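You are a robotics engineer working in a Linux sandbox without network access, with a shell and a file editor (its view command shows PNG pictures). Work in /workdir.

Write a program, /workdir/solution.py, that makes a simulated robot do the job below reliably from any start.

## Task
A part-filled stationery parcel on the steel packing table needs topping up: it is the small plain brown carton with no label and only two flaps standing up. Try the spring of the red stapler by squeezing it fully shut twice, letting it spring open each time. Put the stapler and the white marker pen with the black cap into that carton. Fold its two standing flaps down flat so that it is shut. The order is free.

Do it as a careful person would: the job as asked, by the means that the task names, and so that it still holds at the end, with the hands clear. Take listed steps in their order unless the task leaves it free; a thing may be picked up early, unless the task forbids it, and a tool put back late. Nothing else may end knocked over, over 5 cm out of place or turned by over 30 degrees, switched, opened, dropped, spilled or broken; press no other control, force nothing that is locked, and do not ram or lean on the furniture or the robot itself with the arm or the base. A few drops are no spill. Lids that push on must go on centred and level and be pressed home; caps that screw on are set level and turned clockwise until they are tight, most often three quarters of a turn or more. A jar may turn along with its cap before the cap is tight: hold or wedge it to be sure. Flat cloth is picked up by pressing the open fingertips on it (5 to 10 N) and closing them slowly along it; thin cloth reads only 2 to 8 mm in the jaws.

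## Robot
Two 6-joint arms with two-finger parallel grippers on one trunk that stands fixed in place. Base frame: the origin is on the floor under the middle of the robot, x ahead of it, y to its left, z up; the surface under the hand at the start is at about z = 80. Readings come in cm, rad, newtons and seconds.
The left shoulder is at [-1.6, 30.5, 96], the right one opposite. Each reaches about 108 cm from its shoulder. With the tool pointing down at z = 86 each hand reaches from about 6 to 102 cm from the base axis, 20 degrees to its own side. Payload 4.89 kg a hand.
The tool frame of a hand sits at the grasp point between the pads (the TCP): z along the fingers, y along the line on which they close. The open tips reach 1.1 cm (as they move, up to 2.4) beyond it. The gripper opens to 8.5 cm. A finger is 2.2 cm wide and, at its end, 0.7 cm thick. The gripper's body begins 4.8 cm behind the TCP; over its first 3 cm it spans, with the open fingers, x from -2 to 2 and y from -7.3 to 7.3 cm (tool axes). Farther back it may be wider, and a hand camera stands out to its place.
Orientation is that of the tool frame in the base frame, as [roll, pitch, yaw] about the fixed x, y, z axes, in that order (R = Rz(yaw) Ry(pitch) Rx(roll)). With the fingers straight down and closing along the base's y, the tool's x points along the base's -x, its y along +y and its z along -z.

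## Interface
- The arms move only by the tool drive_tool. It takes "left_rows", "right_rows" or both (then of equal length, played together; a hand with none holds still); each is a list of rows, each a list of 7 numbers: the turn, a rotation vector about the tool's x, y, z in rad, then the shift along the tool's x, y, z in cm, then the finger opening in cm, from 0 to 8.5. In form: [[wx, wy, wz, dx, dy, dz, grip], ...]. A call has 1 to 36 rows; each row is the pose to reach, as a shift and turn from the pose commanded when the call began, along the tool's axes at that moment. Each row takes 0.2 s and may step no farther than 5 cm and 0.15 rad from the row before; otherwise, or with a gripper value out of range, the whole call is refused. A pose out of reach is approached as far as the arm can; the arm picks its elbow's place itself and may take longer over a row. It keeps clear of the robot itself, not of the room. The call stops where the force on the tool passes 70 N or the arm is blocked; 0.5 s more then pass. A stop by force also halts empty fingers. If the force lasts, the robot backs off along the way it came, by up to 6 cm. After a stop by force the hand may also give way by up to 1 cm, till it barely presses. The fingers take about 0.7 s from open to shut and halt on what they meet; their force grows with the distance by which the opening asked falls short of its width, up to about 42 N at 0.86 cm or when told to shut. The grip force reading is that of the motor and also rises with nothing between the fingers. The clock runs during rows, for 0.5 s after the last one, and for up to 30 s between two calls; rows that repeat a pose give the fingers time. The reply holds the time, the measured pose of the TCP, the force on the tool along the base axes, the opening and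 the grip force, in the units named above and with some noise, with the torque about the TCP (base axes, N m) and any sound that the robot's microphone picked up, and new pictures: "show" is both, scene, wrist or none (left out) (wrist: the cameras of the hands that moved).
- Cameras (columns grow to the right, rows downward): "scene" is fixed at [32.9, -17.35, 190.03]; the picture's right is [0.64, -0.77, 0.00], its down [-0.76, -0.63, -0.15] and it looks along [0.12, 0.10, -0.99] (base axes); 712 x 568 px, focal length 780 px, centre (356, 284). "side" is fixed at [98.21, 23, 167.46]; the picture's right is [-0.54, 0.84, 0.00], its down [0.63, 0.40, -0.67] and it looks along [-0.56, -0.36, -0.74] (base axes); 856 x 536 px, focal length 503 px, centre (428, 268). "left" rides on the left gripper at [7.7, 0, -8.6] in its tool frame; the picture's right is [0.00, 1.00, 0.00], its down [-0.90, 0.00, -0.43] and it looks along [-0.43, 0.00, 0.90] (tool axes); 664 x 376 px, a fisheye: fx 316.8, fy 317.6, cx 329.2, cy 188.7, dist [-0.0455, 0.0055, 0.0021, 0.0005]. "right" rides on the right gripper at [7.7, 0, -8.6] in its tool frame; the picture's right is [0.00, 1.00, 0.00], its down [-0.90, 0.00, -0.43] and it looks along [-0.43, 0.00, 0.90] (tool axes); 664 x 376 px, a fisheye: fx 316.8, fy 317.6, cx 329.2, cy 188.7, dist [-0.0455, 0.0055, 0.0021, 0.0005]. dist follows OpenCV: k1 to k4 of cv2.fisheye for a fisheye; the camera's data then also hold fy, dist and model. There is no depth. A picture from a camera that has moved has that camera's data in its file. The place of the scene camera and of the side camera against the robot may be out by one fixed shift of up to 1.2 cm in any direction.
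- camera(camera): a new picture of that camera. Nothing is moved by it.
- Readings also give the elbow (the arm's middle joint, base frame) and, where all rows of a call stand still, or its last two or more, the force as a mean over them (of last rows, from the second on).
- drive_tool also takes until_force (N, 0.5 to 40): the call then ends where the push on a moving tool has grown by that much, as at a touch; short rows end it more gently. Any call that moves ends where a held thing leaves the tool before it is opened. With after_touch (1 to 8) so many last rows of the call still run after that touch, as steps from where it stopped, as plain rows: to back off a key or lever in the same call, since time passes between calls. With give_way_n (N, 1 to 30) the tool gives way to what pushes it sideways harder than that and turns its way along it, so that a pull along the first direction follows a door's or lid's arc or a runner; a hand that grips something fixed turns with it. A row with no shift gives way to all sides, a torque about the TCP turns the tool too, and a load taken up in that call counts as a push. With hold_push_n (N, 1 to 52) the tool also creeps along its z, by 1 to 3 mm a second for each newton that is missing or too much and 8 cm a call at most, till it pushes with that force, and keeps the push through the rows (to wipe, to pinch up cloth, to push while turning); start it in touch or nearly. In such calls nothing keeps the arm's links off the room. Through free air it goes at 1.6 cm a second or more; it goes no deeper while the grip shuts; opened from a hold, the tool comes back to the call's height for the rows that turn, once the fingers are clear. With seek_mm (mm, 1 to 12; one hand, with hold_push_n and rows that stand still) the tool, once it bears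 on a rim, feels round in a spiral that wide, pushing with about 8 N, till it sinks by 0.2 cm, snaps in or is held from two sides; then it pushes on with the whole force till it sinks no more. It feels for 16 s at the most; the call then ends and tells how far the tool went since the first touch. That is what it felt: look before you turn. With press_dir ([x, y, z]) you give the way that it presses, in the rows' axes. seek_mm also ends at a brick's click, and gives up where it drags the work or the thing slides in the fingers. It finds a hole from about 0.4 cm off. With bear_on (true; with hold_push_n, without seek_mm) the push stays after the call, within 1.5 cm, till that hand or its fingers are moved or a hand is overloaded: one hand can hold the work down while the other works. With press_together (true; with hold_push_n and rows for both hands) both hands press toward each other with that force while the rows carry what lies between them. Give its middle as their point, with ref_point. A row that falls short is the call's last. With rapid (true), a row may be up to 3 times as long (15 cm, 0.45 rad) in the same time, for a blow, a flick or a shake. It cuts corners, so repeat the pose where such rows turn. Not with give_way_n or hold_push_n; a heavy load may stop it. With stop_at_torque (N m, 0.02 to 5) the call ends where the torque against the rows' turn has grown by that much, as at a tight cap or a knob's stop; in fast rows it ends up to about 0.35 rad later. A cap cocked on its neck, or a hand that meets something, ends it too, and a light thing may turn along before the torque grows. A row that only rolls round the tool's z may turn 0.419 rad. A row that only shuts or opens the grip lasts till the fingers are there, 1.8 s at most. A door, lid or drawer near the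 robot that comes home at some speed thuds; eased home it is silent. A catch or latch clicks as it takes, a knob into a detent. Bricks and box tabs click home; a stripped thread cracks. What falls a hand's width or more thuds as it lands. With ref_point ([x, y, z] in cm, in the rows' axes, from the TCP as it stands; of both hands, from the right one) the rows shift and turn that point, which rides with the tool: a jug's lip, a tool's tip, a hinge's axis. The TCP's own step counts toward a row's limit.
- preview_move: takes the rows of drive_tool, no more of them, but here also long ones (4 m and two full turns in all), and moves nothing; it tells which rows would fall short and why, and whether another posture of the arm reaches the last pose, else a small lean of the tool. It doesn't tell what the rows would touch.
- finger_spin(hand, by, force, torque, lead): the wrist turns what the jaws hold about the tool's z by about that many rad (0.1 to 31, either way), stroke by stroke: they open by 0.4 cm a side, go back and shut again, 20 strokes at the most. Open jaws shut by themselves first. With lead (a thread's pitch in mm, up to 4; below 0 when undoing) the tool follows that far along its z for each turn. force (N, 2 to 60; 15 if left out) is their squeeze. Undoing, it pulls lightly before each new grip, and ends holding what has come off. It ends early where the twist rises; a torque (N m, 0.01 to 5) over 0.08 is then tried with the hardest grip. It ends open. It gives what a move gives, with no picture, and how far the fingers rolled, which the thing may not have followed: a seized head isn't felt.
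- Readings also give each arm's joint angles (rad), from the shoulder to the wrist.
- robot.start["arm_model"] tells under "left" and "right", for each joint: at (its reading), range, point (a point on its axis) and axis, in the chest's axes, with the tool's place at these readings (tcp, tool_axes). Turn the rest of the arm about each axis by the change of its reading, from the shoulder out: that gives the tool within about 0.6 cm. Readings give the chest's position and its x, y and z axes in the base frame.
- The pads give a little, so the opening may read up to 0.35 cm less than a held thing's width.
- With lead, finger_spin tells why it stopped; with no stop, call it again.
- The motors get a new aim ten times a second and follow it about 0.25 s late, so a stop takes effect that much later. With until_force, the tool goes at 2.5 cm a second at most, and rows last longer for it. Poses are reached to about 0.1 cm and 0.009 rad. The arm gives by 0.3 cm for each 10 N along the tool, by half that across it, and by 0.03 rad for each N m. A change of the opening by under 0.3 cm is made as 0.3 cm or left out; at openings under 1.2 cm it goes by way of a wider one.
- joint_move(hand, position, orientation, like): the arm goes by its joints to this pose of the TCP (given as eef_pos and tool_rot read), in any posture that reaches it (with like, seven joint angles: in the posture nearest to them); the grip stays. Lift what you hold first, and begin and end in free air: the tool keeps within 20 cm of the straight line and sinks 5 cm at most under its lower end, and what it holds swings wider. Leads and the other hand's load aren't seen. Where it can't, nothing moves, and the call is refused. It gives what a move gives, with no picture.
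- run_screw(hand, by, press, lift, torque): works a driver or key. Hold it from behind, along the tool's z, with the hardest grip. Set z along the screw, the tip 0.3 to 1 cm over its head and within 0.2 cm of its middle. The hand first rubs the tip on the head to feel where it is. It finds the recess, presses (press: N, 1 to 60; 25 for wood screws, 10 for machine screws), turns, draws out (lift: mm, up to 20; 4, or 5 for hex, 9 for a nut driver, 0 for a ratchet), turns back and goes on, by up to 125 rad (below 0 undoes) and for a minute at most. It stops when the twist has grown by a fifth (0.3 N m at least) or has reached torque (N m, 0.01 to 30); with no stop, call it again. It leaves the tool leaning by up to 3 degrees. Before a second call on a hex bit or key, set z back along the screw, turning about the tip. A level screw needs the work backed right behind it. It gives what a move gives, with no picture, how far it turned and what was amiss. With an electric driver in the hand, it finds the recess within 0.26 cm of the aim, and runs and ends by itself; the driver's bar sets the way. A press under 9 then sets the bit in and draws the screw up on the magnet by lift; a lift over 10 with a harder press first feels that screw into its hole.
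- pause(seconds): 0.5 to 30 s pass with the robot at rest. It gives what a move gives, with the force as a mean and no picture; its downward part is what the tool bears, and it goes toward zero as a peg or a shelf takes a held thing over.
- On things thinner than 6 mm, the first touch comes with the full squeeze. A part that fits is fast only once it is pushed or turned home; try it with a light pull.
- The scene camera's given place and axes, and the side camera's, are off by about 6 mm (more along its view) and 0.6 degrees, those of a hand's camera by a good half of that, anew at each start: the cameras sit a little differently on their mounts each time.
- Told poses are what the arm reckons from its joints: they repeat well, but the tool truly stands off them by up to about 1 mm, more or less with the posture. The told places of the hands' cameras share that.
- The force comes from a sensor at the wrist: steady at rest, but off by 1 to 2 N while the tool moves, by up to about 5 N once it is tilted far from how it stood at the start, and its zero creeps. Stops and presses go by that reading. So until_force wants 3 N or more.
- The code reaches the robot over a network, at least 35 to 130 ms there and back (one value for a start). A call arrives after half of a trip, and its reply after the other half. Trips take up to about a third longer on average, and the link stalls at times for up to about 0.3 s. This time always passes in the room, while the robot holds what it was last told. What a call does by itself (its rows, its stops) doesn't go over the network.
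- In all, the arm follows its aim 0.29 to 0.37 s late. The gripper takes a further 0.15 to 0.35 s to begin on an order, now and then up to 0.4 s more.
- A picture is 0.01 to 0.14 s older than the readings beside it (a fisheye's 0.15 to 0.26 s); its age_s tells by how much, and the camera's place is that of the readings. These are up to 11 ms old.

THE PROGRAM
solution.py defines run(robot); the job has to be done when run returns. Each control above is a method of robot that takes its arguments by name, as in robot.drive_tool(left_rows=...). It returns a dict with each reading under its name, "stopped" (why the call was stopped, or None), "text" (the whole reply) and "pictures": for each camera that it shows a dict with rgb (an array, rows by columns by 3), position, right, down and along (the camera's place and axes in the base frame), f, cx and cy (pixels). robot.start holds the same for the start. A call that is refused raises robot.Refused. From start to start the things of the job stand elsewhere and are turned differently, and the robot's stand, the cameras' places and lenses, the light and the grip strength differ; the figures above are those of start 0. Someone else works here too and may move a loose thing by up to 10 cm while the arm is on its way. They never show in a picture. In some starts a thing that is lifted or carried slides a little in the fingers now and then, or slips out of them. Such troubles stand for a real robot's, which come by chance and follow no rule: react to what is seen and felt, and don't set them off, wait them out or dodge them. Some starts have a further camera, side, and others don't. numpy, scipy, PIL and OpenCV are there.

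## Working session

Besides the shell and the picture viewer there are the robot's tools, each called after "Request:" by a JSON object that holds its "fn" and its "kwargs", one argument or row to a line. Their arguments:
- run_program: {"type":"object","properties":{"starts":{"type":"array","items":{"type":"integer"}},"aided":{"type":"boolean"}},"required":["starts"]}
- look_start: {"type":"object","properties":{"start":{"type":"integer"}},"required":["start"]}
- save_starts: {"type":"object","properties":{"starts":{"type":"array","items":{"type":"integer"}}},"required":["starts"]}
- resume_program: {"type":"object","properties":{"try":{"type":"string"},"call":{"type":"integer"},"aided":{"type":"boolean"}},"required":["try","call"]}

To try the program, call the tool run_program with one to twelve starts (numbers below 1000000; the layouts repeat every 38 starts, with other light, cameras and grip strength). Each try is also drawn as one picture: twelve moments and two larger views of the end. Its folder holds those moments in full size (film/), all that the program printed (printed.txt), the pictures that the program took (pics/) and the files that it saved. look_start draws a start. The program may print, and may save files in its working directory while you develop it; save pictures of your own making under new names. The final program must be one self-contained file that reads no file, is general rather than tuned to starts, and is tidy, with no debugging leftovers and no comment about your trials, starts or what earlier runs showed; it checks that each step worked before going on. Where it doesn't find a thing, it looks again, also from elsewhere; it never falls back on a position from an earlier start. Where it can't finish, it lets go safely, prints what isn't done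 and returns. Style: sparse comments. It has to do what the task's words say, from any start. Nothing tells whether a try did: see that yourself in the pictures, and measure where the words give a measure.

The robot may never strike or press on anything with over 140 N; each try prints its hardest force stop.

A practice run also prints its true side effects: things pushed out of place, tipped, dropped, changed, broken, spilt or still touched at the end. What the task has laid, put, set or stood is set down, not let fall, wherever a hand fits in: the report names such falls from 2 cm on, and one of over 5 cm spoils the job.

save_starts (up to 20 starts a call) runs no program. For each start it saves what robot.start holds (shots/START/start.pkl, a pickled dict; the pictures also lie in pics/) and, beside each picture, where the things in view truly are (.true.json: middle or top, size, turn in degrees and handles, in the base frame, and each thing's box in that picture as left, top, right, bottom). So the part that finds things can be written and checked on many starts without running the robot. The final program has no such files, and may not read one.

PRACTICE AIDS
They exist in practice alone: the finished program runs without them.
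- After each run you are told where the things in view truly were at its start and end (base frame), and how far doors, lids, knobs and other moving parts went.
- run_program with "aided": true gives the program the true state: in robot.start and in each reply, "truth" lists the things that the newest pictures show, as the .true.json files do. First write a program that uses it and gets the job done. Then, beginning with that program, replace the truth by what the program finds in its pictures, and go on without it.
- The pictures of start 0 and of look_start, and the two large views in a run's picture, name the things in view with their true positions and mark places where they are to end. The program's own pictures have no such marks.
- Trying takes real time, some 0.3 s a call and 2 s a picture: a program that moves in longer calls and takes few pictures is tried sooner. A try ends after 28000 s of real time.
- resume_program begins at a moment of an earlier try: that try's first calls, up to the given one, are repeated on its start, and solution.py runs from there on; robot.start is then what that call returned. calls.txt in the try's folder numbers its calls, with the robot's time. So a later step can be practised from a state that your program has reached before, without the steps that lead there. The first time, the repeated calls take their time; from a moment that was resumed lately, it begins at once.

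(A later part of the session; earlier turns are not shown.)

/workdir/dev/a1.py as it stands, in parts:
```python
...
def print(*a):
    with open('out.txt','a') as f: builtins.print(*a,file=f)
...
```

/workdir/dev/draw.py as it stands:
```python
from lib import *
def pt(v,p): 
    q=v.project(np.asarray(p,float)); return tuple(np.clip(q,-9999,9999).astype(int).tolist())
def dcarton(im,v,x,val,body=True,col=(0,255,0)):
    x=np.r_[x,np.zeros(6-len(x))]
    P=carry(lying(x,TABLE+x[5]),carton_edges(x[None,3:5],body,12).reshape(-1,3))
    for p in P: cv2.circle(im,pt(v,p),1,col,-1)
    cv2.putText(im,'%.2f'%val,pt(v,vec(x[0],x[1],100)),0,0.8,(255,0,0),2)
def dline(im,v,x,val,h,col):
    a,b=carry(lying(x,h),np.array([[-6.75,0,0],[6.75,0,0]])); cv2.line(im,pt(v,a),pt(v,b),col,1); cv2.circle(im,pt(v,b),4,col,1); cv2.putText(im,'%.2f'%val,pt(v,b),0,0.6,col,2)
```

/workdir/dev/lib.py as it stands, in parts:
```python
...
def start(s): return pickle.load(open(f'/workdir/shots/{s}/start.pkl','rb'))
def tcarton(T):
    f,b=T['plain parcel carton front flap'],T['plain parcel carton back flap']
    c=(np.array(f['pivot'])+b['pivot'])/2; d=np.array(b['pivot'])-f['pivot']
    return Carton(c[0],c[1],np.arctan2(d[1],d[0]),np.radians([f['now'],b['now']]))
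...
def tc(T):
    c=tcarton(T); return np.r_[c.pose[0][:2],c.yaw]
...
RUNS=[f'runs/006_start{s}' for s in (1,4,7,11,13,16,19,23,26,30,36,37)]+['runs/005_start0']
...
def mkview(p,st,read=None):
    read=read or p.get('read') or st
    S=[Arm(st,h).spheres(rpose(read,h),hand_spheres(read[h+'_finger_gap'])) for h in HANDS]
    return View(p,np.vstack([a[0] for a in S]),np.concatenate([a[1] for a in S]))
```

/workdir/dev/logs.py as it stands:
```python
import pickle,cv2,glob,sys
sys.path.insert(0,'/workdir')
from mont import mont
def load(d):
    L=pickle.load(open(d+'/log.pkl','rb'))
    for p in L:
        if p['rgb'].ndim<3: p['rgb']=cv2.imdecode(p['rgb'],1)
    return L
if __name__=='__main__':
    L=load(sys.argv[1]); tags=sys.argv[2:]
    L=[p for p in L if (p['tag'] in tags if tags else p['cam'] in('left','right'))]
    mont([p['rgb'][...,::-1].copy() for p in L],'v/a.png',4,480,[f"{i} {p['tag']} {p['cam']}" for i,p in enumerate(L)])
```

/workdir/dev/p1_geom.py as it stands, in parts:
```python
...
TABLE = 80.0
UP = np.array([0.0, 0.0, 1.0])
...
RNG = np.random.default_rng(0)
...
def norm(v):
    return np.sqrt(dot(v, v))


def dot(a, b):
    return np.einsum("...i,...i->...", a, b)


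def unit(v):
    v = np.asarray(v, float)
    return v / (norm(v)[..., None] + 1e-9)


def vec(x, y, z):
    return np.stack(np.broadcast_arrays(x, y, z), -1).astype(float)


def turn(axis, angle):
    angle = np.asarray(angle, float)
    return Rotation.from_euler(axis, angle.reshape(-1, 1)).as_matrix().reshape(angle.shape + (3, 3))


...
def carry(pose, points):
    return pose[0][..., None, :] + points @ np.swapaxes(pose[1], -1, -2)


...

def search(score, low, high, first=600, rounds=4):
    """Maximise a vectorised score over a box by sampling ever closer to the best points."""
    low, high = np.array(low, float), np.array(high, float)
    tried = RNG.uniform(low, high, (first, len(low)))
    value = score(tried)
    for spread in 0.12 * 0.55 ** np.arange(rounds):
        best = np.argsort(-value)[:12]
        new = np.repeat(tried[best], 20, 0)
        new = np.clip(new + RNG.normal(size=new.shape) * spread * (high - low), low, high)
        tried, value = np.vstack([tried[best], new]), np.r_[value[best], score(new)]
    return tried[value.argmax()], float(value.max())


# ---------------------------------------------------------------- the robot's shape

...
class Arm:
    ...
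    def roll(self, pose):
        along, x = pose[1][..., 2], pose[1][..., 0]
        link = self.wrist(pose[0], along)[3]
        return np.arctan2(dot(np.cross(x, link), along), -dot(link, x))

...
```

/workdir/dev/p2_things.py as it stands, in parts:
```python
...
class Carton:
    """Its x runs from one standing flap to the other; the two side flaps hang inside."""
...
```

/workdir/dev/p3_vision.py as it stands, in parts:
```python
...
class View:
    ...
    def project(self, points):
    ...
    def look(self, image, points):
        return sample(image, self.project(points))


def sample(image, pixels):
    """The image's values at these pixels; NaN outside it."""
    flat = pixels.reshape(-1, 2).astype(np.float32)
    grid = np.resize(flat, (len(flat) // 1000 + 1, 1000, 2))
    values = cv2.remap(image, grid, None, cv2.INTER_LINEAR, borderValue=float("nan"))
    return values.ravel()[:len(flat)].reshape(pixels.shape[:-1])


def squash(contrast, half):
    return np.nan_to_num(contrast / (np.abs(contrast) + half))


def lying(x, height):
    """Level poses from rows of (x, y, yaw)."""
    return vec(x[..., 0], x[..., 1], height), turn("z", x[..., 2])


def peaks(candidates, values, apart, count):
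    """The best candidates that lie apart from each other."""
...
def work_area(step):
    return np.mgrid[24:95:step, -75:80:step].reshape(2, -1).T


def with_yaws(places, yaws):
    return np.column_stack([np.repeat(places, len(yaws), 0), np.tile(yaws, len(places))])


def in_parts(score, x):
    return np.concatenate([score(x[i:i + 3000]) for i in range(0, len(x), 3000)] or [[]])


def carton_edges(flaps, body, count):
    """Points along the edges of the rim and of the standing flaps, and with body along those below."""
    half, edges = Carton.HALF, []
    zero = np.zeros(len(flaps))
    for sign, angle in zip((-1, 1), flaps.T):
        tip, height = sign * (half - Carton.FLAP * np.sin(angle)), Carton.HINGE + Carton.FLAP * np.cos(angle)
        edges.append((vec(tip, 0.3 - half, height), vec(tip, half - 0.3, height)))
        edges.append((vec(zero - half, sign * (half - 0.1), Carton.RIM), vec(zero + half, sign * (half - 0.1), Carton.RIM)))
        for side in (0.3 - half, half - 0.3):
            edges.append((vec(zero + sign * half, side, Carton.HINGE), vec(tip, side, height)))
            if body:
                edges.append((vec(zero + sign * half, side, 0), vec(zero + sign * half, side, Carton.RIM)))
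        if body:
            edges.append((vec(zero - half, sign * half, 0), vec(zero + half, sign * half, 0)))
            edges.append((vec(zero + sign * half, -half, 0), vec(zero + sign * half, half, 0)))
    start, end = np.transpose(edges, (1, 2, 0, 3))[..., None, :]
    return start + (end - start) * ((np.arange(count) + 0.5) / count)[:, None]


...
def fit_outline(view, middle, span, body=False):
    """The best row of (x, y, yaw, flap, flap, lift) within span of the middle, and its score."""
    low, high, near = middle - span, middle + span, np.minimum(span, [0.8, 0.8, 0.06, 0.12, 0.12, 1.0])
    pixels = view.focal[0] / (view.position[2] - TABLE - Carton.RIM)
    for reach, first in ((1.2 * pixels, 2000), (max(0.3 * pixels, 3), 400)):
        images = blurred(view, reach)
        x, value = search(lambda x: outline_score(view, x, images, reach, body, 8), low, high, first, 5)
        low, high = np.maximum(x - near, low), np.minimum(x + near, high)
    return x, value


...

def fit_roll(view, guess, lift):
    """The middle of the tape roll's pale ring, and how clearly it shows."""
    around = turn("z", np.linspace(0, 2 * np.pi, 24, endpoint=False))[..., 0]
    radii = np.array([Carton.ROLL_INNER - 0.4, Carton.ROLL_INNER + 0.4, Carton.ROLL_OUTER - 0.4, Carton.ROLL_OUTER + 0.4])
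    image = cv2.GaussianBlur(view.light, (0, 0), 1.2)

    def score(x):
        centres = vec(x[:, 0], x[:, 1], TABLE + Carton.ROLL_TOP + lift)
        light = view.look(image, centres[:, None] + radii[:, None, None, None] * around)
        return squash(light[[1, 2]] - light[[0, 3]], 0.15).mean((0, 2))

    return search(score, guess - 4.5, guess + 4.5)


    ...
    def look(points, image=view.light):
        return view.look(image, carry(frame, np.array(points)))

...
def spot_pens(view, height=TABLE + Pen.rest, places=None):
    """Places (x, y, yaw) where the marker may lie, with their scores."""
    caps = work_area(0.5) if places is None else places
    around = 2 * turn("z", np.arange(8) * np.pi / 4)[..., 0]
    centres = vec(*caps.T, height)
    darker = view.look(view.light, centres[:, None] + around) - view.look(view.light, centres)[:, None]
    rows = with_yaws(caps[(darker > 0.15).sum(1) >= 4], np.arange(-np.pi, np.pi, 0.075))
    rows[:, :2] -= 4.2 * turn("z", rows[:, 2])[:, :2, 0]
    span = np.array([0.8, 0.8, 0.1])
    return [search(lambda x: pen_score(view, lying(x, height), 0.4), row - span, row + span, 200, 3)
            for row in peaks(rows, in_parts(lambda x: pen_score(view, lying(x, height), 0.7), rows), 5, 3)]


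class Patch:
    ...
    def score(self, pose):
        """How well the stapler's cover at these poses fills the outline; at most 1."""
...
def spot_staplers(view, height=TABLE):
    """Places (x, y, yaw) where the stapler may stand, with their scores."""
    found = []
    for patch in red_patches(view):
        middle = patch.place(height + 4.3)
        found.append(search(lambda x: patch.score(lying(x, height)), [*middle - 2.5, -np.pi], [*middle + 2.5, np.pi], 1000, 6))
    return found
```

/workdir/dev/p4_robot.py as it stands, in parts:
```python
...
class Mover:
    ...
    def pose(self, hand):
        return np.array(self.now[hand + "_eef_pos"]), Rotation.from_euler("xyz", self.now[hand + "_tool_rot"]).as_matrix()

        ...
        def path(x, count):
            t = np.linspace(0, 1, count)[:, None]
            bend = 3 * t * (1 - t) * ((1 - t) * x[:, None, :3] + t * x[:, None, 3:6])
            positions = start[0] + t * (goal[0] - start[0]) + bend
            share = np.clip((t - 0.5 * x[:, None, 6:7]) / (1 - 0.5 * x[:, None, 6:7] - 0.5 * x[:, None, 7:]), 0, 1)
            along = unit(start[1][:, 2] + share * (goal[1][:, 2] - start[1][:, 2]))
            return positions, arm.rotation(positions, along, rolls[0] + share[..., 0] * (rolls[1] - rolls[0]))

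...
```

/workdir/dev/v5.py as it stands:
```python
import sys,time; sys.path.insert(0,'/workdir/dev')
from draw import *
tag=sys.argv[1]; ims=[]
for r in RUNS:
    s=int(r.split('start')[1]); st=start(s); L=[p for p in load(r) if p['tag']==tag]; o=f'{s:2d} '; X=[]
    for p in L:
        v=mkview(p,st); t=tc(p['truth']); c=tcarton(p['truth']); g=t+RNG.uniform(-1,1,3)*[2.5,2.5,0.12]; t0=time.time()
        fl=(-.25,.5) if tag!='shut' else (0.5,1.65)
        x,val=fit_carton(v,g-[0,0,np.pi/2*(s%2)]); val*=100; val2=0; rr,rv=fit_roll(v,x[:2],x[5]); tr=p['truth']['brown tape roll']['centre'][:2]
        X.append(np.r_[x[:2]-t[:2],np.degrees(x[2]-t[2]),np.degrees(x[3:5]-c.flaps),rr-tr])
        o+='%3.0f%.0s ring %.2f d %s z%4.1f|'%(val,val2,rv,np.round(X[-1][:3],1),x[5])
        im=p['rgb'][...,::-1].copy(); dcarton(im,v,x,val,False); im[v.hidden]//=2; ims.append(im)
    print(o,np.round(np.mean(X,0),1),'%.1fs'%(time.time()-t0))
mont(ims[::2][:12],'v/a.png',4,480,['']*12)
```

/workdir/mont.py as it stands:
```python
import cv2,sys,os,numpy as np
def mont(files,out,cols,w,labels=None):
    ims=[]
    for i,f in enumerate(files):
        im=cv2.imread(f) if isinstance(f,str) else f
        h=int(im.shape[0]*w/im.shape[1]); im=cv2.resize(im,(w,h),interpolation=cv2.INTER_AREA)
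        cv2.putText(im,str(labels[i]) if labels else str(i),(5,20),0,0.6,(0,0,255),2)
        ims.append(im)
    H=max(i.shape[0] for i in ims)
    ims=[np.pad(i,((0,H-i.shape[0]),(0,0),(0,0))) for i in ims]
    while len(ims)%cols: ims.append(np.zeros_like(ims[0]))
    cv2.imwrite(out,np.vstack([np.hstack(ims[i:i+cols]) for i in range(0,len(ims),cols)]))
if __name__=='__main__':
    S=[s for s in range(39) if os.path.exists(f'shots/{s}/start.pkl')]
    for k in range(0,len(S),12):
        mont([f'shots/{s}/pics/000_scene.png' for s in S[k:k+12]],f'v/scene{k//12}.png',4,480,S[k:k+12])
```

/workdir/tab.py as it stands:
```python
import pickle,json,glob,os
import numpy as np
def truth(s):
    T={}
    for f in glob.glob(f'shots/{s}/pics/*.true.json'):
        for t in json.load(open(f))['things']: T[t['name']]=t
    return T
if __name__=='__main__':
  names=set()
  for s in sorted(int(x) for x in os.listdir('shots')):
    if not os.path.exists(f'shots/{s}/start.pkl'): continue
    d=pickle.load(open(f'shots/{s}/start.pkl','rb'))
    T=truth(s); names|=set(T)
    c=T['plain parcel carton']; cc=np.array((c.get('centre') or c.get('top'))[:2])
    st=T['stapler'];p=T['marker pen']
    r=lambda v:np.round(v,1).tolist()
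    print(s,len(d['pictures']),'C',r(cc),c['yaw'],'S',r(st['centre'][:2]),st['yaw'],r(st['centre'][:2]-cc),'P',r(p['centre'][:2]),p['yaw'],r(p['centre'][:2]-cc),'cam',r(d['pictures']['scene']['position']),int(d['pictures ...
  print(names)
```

```bash
cd /workdir && python3 - <<'E'
s=open('dev/p1_geom.py').read()
a=s.index('def search'); b=s.index("# ---------------------------------------------------------------- the robot's shape")
s=s[:a]+'''def search(score, low, high, first=600, rounds=8):
    """Maximise a vectorised score over a box by sampling ever closer to the best points."""
    low, high = np.array(low, float), np.array(high, float)
    tried = RNG.uniform(low, high, (first, len(low)))
    value = score(tried)
    for spread in np.geomspace(0.1, 0.004, rounds):
        best = np.argsort(-value)[:16]
        a, b, c = tried[best][RNG.integers(len(best), size=(3, 160))]
        new = a + RNG.uniform(0, 0.8, (160, 1)) ** 2 * (b - c) + RNG.normal(size=a.shape) * spread * (high - low)
        new = np.clip(new, low, high)
        tried, value = np.vstack([tried[best], new]), np.r_[value[best], score(new)]
    return tried[value.argmax()], float(value.max())


'''+s[b:]
open('dev/p1_geom.py','w').write(s)
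s=open('dev/p3_vision.py').read()
s=s.replace("low, high, first, 5)","low, high, first, 12)").replace("row + span, 200, 3)","row + span, 200, 5)").replace("1000, 6))","1000))")
open('dev/p3_vision.py','w').write(s)
E
cat > dev/v7.py <<'E'
import sys,time; sys.path.insert(0,'/workdir/dev')
from draw import *
# measure where each outline edge lies against the true pose
R=[]
for r in RUNS:
    s=int(r.split('start')[1]); st=start(s)
    for p in [p for p in load(r) if p['tag']=='carton']:
        v=mkview(p,st); c=tcarton(p['truth']); B=cv2.GaussianBlur(v.brown,(0,0),1); d=np.arange(-1.2,1.2,0.02); o=[]
        def edge(P,n):
            W=carry(c.pose,P[None]+d[:,None,None]*n); g=np.nan_to_num(squash(v.look(B,W-0.25*c.pose[1]@n)-v.look(B,W+0.25*c.pose[1]@n),0.5)).mean(-1); return d[g.argmax()]
        t=np.linspace(-1,1,15)
        rim=[edge(vec(8*t,k*9.65,20.15),vec(0,k,0)) for k in(-1,1)]
        side=[edge(vec(j*(9.7-0.05*5),k*9.45,25+3.5*t),vec(0,k,0)) for k in(-1,1) for j in(-1,1)]
        tip=[edge(vec(j*(9.75-9.7*np.sin(a)),7*t,19.9+9.7*np.cos(a)),vec(j,0,0)) for j,a in zip((-1,1),c.flaps)]
        R.append([np.mean(rim),np.mean(side),np.mean(tip)])
R=np.array(R); print(np.median(R,0),R.std(0))
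E
python3 dev/v7.py; python3 dev/v5.py carton
```

```text
[-0.12 -0.02 -0.  ] [0.11 0.16 0.14]
 1  71 ring 0.80 d [0.  0.2 0.1] z-0.3| 77 ring 0.76 d [-0.2 -0.1 -0.1] z-0.3| [-0.1  0.  -0.  -1.9 -1.4 -0.1  0.1] 0.5s
 4  72 ring 0.72 d [ 0.5 -0.1  0.3] z-0.8| 68 ring 0.71 d [-0.4  0.2  0.2] z-0.9| [ 0.1  0.1  0.2 -2.  -2.2  0.1  0.1] 0.6s
 7  52 ring 0.74 d [-0.4  0.4 -2.3] z-1.2| 68 ring 0.73 d [-0.4 -0.4 -1. ] z-0.8| [-0.4  0.  -1.6 -0.9 -4.9  0.  -0. ] 0.5s
11  69 ring 0.77 d [0.2 0.5 0.3] z-0.5| 47 ring 0.76 d [ 0.1 -0.3  0.6] z-0.7| [  0.2   0.1   0.4  -3.3 -21.    0.1   0. ] 0.6s
13  70 ring 0.76 d [ 0.1  0.2 -0.7] z-1.2| 71 ring 0.75 d [ 0.  -0.3 -0.2] z-0.8| [ 0.  -0.1 -0.4 -1.1 -3.   0.2 -0.1] 0.6s
16  74 ring 0.73 d [-0.1  0.7  0.6] z-1.1| 73 ring 0.72 d [-0.6 -0.6  0.2] z-1.0| [-0.3  0.1  0.4 -1.1 -3.6 -0.2  0.1] 0.6s
19  72 ring 0.79 d [ 0.1  0.1 -0.2] z-0.8| 79 ring 0.77 d [ 0.2 -0.1  0. ] z-0.7| [ 0.1 -0.  -0.1 -2.  -1.7  0.1  0. ] 0.6s
23  60 ring 0.75 d [-0.5  0.1 -0.5] z-1.2| 68 ring 0.75 d [ 0.2 -0.1 -0.7] z-1.2| [-0.2 -0.  -0.6 -1.9 -2.2 -0.1 -0.1] 0.6s
26  72 ring 0.78 d [-0.3 -0.  -0.3] z-0.7| 49 ring 0.77 d [ 0.7 -0.1 -0.3] z-0.9| [  0.2  -0.   -0.3  -2.9 -17.3   0.2  -0. ] 0.6s
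30  66 ring 0.74 d [0.2 0.4 0.5] z-1.1| 67 ring 0.73 d [-0.4 -0.3  1.3] z-0.9| [-0.1  0.1  0.9 -2.1 -1.3 -0.1  0.1] 0.7s
36  76 ring 0.74 d [0.2 0.6 0.5] z-1.2| 73 ring 0.72 d [-0.3 -0.8 -0.1] z-1.3| [-0.1 -0.1  0.2 -1.6 -1.1 -0.1 -0.1] 0.6s
37  56 ring 0.73 d [-0.4  0.  -0. ] z-1.3| 60 ring 0.75 d [ 0.5 -0.1  0.1] z-1.3| [ 0.1 -0.   0.  -1.9 -1.7  0.1 -0.1] 0.6s
 0  69 ring 0.71 d [-0.2 -0.2 -0. ] z-0.8| 70 ring 0.71 d [ 0.3 -0.2  0. ] z-0.9| [ 0.1 -0.2  0.  -3.5 -2.9  0.  -0.1] 0.6s
```

```bash
cd /workdir && sed -i 's/edges.append((vec(zero - half, sign \* (half - 0.1), Carton.RIM), vec(zero + half, sign \* (half - 0.1), Carton.RIM)))/edges.append((vec(zero - half, sign * (half - 0.25), Carton.RIM), vec(zero + half, sign * (half - 0.25), Carton.RIM)))/; s/max(0.3 \* pixels, 3)/max(0.2 * pixels, 2)/' dev/p3_vision.py && sed -i 's/^mont(ims.*/mont([ims[i] for i in eval(sys.argv[2])],"v\/a.png",2,800,[""]*12)/' dev/v5.py && python3 dev/v5.py carton "[4,7,17,22]"
```

```text
 1  68 ring 0.80 d [0.  0.2 0.2] z-0.3| 74 ring 0.76 d [-0.2 -0.   0.1] z-0.0| [-0.1  0.1  0.2 -1.3 -0.7 -0.1  0.1] 0.9s
 4  69 ring 0.73 d [ 0.2 -0.2  0.3] z-0.3| 63 ring 0.72 d [-0.1  0.3  0.1] z-0.5| [ 0.1  0.1  0.2 -1.3 -0.9  0.1  0.1] 1.4s
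 7  28 ring 0.74 d [ -1.2  -1.3 -88.5] z-1.0| 47 ring 0.73 d [ -0.   -1.1 -90. ] z-1.2| [ -0.6  -1.2 -89.2   7.4  17.5   0.   -0.1] 0.9s
11  66 ring 0.77 d [0.3 0.4 0. ] z-0.3| 46 ring 0.76 d [-0.1 -0.3 -0.1] z-0.0| [  0.1   0.1  -0.   -1.7 -19.2   0.1   0.1] 0.6s
13  68 ring 0.77 d [0.3 0.1 0.4] z-0.6| 69 ring 0.75 d [ 0.1 -0.2  0.2] z-0.2| [ 0.2 -0.1  0.3 -1.2 -0.6  0.2 -0.1] 0.6s
16  71 ring 0.73 d [0.1 0.7 0.6] z-0.7| 55 ring 0.72 d [-0.4 -0.6 -1.4] z-0.8| [-0.2  0.  -0.4 -1.3 -1.1 -0.2  0.1] 1.1s
19  69 ring 0.79 d [0.1 0.  0.3] z-0.5| 76 ring 0.77 d [ 0.2 -0.1 -0.3] z-0.4| [ 0.1 -0.  -0.  -1.3 -0.5  0.   0. ] 0.7s
23  59 ring 0.76 d [-0.5  0.  -0.4] z-0.9| 65 ring 0.75 d [ 0.2 -0.  -0.7] z-0.7| [-0.2 -0.  -0.5 -0.8 -0.8 -0.2 -0. ] 0.6s
26  70 ring 0.78 d [-0.1 -0.  -0.1] z-0.5| 50 ring 0.77 d [ 0.3  0.  -0. ] z-0.2| [  0.1  -0.   -0.1  -1.4 -15.    0.1  -0. ] 0.7s
30  62 ring 0.74 d [0.3 0.4 0.2] z-0.7| 60 ring 0.73 d [-0.5 -0.2  1.4] z-0.4| [-0.1  0.1  0.8 -0.8 -0.5 -0.2  0.1] 0.7s
36  73 ring 0.74 d [0.1 0.6 0.6] z-1.0| 63 ring 0.72 d [-0.3 -0.8 -0.6] z-1.1| [-0.1 -0.1 -0.  -1.1 -0.5 -0.1 -0.1] 0.6s
37  55 ring 0.73 d [-0.4  0.   0.1] z-1.3| 57 ring 0.75 d [ 0.5 -0.1  0.2] z-1.1| [ 0.  -0.   0.1 -1.3 -1.4  0.1 -0.1] 1.1s
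 0  67 ring 0.72 d [ 0.1 -0.2  0.2] z-0.2| 70 ring 0.71 d [-0.1  0.   0. ] z-0.2| [ 0.  -0.1  0.1 -1.4 -1.1  0.  -0.1] 0.7s
```

View /workdir/v/a.png

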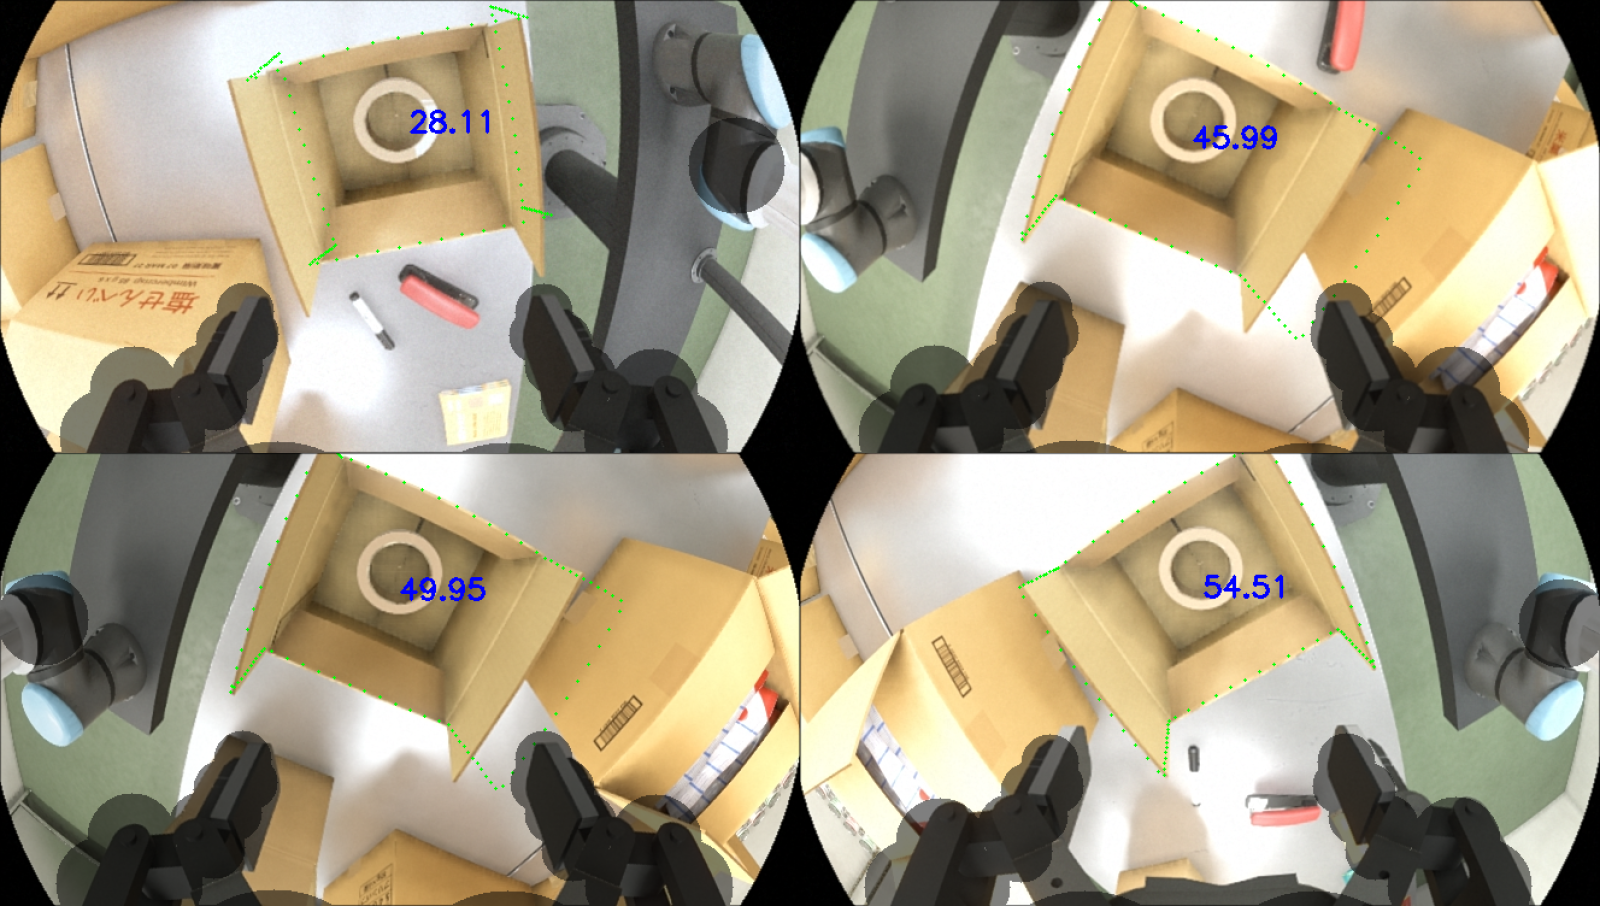

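```bash
cd /workdir && python3 - <<'E'
s=open('dev/p3_vision.py').read()
a=s.index('def carton_edges'); b=s.index('def fit_roll')
s=s[:a]+'''def flap_edges(sign, angles):
    """The three free edges of a standing flap at these angles: (angle, edge, end, xyz)."""
    hinge, half = vec(sign * Carton.HALF, 0, Carton.HINGE), vec(0, Carton.HALF - 0.3, 0)
    tip = hinge + Carton.FLAP * vec(-sign * np.sin(angles), 0, np.cos(angles))
    corners = np.stack(np.broadcast_arrays(hinge - half, tip - half, tip + half, hinge + half), -2)
    return np.stack([corners[..., :3, :], corners[..., 1:, :]], -2)


def outline(view, pose, edges, middle, reach, count):
    """How well cardboard ends at the edges, which lie round the middle, and how long they look: (pose, edge)."""
    points = np.linspace(edges[..., 0, :], edges[..., 1, :], 2 * count + 1, axis=-2)[..., 1::2, :]
    points = carry(pose, points.reshape(points.shape[:-3] + (-1, 3)))
    pixels = view.project(points).reshape(len(points), -1, count, 2)
    tangent = np.gradient(pixels, axis=2)
    normal = unit(tangent[..., ::-1] * [1, -1])
    normal *= reach * np.sign(dot(normal, pixels - view.project(carry(pose, middle))[:, None]))[..., None]
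    brown, light = sample(view.brown, pixels - normal), sample(view.light, pixels - normal)
    value = (squash(np.maximum(brown - sample(view.brown, pixels + normal), 0), 0.25)
             + 0.3 * squash(np.abs(light - sample(view.light, pixels + normal)), 0.2)
             - np.nan_to_num(np.clip(1 - 5 * brown, 0, 1)))
    return value.mean(-1), norm(tangent).sum(-1)


def spot_cartons(view):
    """Places (x, y, yaw) where a small carton with two flaps up and a tape roll in it may stand, with their scores."""
    corners = Carton.HALF * np.array([(-1, -1, 0), (1, -1, 0), (1, 1, 0), (-1, 1, 0)])
    rim = corners + Carton.RIM * UP
    edges = np.vstack([flap_edges(-1, 0.05), flap_edges(1, 0.05), np.stack([corners, np.roll(corners, 1, 0)], 1),
                       np.stack([corners, rim], 1), rim.reshape(2, 2, 3)])
    scale = view.focal[0] / (view.position[2] - TABLE - Carton.RIM)

    def score(x, reach, count):
        value, length = outline(view, lying(x, TABLE), edges, Carton.RIM * UP[None], reach * scale, count)
        return (value * length).sum(-1) / scale / 100

    places = work_area(2.0)
    places = places[view.look(view.brown, vec(*places.T, TABLE + Carton.RIM)) > 0.25]
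    rows, span = with_yaws(places, np.arange(-np.pi / 2, np.pi / 2, 0.16)), np.array([2.5, 2.5, 0.15])
    fits = [search(lambda x: score(x, 0.6, 8), row - span, row + span, 300, 4)
            for row in peaks(rows, in_parts(lambda x: score(x, 1.5, 3), rows), 12, 4)]
    return [(x, value + fit_roll(view, x[:2])[1]) for x, value in fits]


def fit_carton(view, guess, span, swing):
    """The place (x, y, yaw) of the open carton below a hand's camera, and how clearly it shows across and along."""
    half, x = Carton.HALF, np.array(guess, float)

    def lines(image, way, offset, height):
        """The image along two lines that lie so far to each side of the middle: (yaw, shift, side, sample)."""
        points = vec(shifts[:, None, None] + [[-offset], [offset]], np.linspace(-length, length, 13), height)
        points = points[..., [1, 0, 2]] if way else points
        values = view.look(image, carry((vec(x[0], x[1], TABLE), turn("z", yaws)), points.reshape(-1, 3)))
        return values.reshape(len(yaws), *points.shape[:-1])

    def step(image, way, offset, height, soft):
        return squash(lines(image, way, offset - 0.3, height) - lines(image, way, offset + 0.3, height), soft).mean(-1)

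    for span, swing, pitch, length in ((span, swing, 0.15, 5), (min(span, 2.5), 0.06, 0.07, 7)):
        shifts, yaws = np.arange(-span, span, pitch), x[2] + np.arange(-swing, swing, pitch / 6)
        sides = [lines(view.light, 0, half - 0.25 + aside, Carton.HINGE) for aside in (-0.3, 0.3)]
        crease = squash(lines(view.light, 0, half - 0.25, Carton.HINGE) - np.maximum(*sides), 0.05).mean(-1)
        along = (crease + 0.5 * np.abs(step(view.light, 0, half - 0.35, 0.6, 0.08))).mean(-1)
        across = (step(view.brown, 1, half - 0.25, Carton.RIM, 0.3) - 0.6 * step(view.light, 1, half - 2.25, 10.7, 0.1)).mean(-1)
        best = (along.max(1) + across.max(1)).argmax()
        x[:2] += turn("z", yaws[best])[:2, :2] @ shifts[[along[best].argmax(), across[best].argmax()]]
        x[2] = yaws[best]
    return x, across[best].max(), along[best].max()


def fit_flaps(sights, low, high):
    """The angles of the two standing flaps, from pairs of a view and the carton's place in it."""
    angles = np.arange(low, high, 0.01)

    def score(sign):
        edges = flap_edges(sign, angles)
        return sum(outline(view, lying(x, TABLE), edges, edges.mean((1, 2))[:, None], 2.5, 12)[0] @ [1, 2, 1] for view, x in sights)

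    return [angles[score(sign).argmax()] for sign in (-1, 1)]


'''+s[b:]
s=s.replace("def fit_roll(view, guess, lift):","def fit_roll(view, guess):").replace(" + Carton.ROLL_TOP + lift)"," + Carton.ROLL_TOP)")
open('dev/p3_vision.py','w').write(s)
E
cat > dev/v5.py <<'E'
import sys,time; sys.path.insert(0,'/workdir/dev')
from draw import *
tag=sys.argv[1]
for r in RUNS:
    s=int(r.split('start')[1]); st=start(s); L=[p for p in load(r) if p['tag']==tag]; o=f'{s:2d} '; X=[]; S=[]
    for p in L:
        v=mkview(p,st); t=tc(p['truth']); c=tcarton(p['truth']); g=t+RNG.uniform(-1,1,3)*[3,3,0.12]; t0=time.time()
        if tag=='shut': x,a,b=t,0,0
        else: x,a,b=fit_carton(v,g,6,np.pi/2)
        rr,rv=fit_roll(v,x[:2]); tr=p['truth']['brown tape roll']['centre'][:2]; S.append((v,x))
        X.append(np.r_[x[:2]-t[:2],np.degrees(x[2]-t[2]),rr-tr])
        o+='%.2f %.2f ring %.2f d %s|'%(a,b,rv,np.round(X[-1][:3],1))
    print(o,np.round(np.mean(X,0),1),np.round(np.degrees(fit_flaps(S,*((-.27,.7) if tag!='shut' else (-.27,1.65)))-c.flaps)),'%.1fs'%(time.time()-t0))
E
python3 dev/v5.py carton; python3 dev/v5.py shut | cut -c70-
```

```text
 1 0.99 0.75 ring 0.80 d [-0.   0.2  0.2]|1.00 0.71 ring 0.76 d [-0.3 -0.   0.2]| [-0.1  0.1  0.2 -0.1  0.1] [-1. -1.] 0.5s
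 4 0.96 0.81 ring 0.73 d [ 0.3 -0.2  0.3]|0.95 0.73 ring 0.71 d [-0.1  0.4  0.5]| [0.1 0.1 0.4 0.1 0.1] [0. 0.] 0.5s
 7 0.97 0.73 ring 0.75 d [-0.1  0.1 -0. ]|0.99 0.69 ring 0.73 d [-0.1 -0.2  0.1]| [-0.1 -0.   0.   0.  -0. ] [ 0. -1.] 0.5s
11 0.95 0.56 ring 0.77 d [ 0.2  0.4 -0.2]|0.99 0.57 ring 0.76 d [-0.1 -0.2  0.1]| [ 0.1  0.1 -0.   0.1  0. ] [-1.  0.] 0.5s
13 1.04 0.55 ring 0.77 d [0.3 0.  0.3]|1.03 0.64 ring 0.75 d [ 0.1 -0.2  0.1]| [ 0.2 -0.1  0.2  0.2 -0.1] [0. 1.] 0.5s
16 1.00 0.68 ring 0.73 d [0.  0.6 0.6]|1.01 0.66 ring 0.72 d [-0.3 -0.4  0.8]| [-0.1  0.1  0.7 -0.1  0.1] [1. 0.] 0.4s
19 0.87 0.83 ring 0.79 d [ 0.1 -0.1 -0. ]|1.07 0.53 ring 0.77 d [ 0.1  0.1 -0.1]| [ 0.1 -0.  -0.1  0.1  0. ] [0. 1.] 0.5s
23 0.95 0.35 ring 0.75 d [-0.4 -0.1 -0.5]|0.98 0.25 ring 0.75 d [0.1 0.1 0.1]| [-0.2 -0.  -0.2 -0.2 -0.1] [1. 1.] 0.5s
26 1.02 0.62 ring 0.78 d [-0.1 -0.   0.2]|1.05 0.71 ring 0.77 d [0.3 0.  0.5]| [ 0.1  0.   0.3  0.1 -0. ] [0. 0.] 0.5s
30 0.93 0.67 ring 0.74 d [0.3 0.2 0.1]|0.98 0.54 ring 0.73 d [-0.5 -0.2  0.3]| [-0.1  0.   0.2 -0.2  0. ] [1. 1.] 0.4s
36 0.94 0.31 ring 0.74 d [0.3 0.5 0.5]|0.95 0.36 ring 0.71 d [-0.  -0.6  0.2]| [ 0.2 -0.1  0.4 -0.1 -0.1] [0. 3.] 0.6s
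37 0.91 0.41 ring 0.73 d [-0.8 -0.2  0.4]|0.96 0.46 ring 0.74 d [0.9 0.1 0.1]| [ 0.1 -0.   0.2  0.1 -0.1] [2. 3.] 0.5s
 0 0.91 0.76 ring 0.72 d [ 0.1 -0.2 -0. ]|0.99 0.78 ring 0.71 d [-0.   0.   0.2]| [ 0.  -0.1  0.1  0.  -0.1] [-1. -1.] 0.5s
 [ 0.   0.   0.   3.3 -3.3] [ -6. -10.] 0.0s
 [0.  0.  0.  3.1 1.2] [-1. -0.] 0.0s
 [0.  0.  0.  3.2 1.3] [ -9. -10.] 0.0s
 [ 0.   0.   0.   4.5 -2.5] [ -7. -10.] 0.0s
 [0.  0.  0.  3.3 1.1] [-6. -5.] 0.0s
 [ 0.   0.   0.   3.2 -2.8] [ -1. -44.] 0.0s
 [ 0.   0.   0.   3.8 -2.8] [-6. -2.] 0.0s
 [ 0.   0.   0.   3.2 -3.1] [-4. -2.] 0.0s
 [0.  0.  0.  0.1 0.4] [-8. -2.] 0.0s
 [ 0.   0.   0.   3.2 -2.9] [-9. -7.] 0.0s
 [ 0.   0.   0.   3.2 -3.3] [-6.  3.] 0.0s
 [0.  0.  0.  4.  3.8] [2. 3.] 0.0s
 [0.  0.  0.  3.2 1.4] [ -5. -45.] 0.0s
```

```bash
cd /workdir && python3 - <<'E'
import sys; sys.path.insert(0,'dev')
from lib import *
ims=[];lab=[]
for s in (1,16,30):
    L=load(f'runs/006_start{s}')
    for p in [q for q in L if q['tag']=='fold']+[q for q in L if q['tag']=='shut'][:1]+[q for q in L if q['tag']=='prefold'][:1]:
        ims.append(p['rgb'][...,::-1].copy()); lab.append(f'{s} {p["tag"]}')
mont(ims,'v/a.png',4,420,lab)
E
```

```text
(no output)
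```

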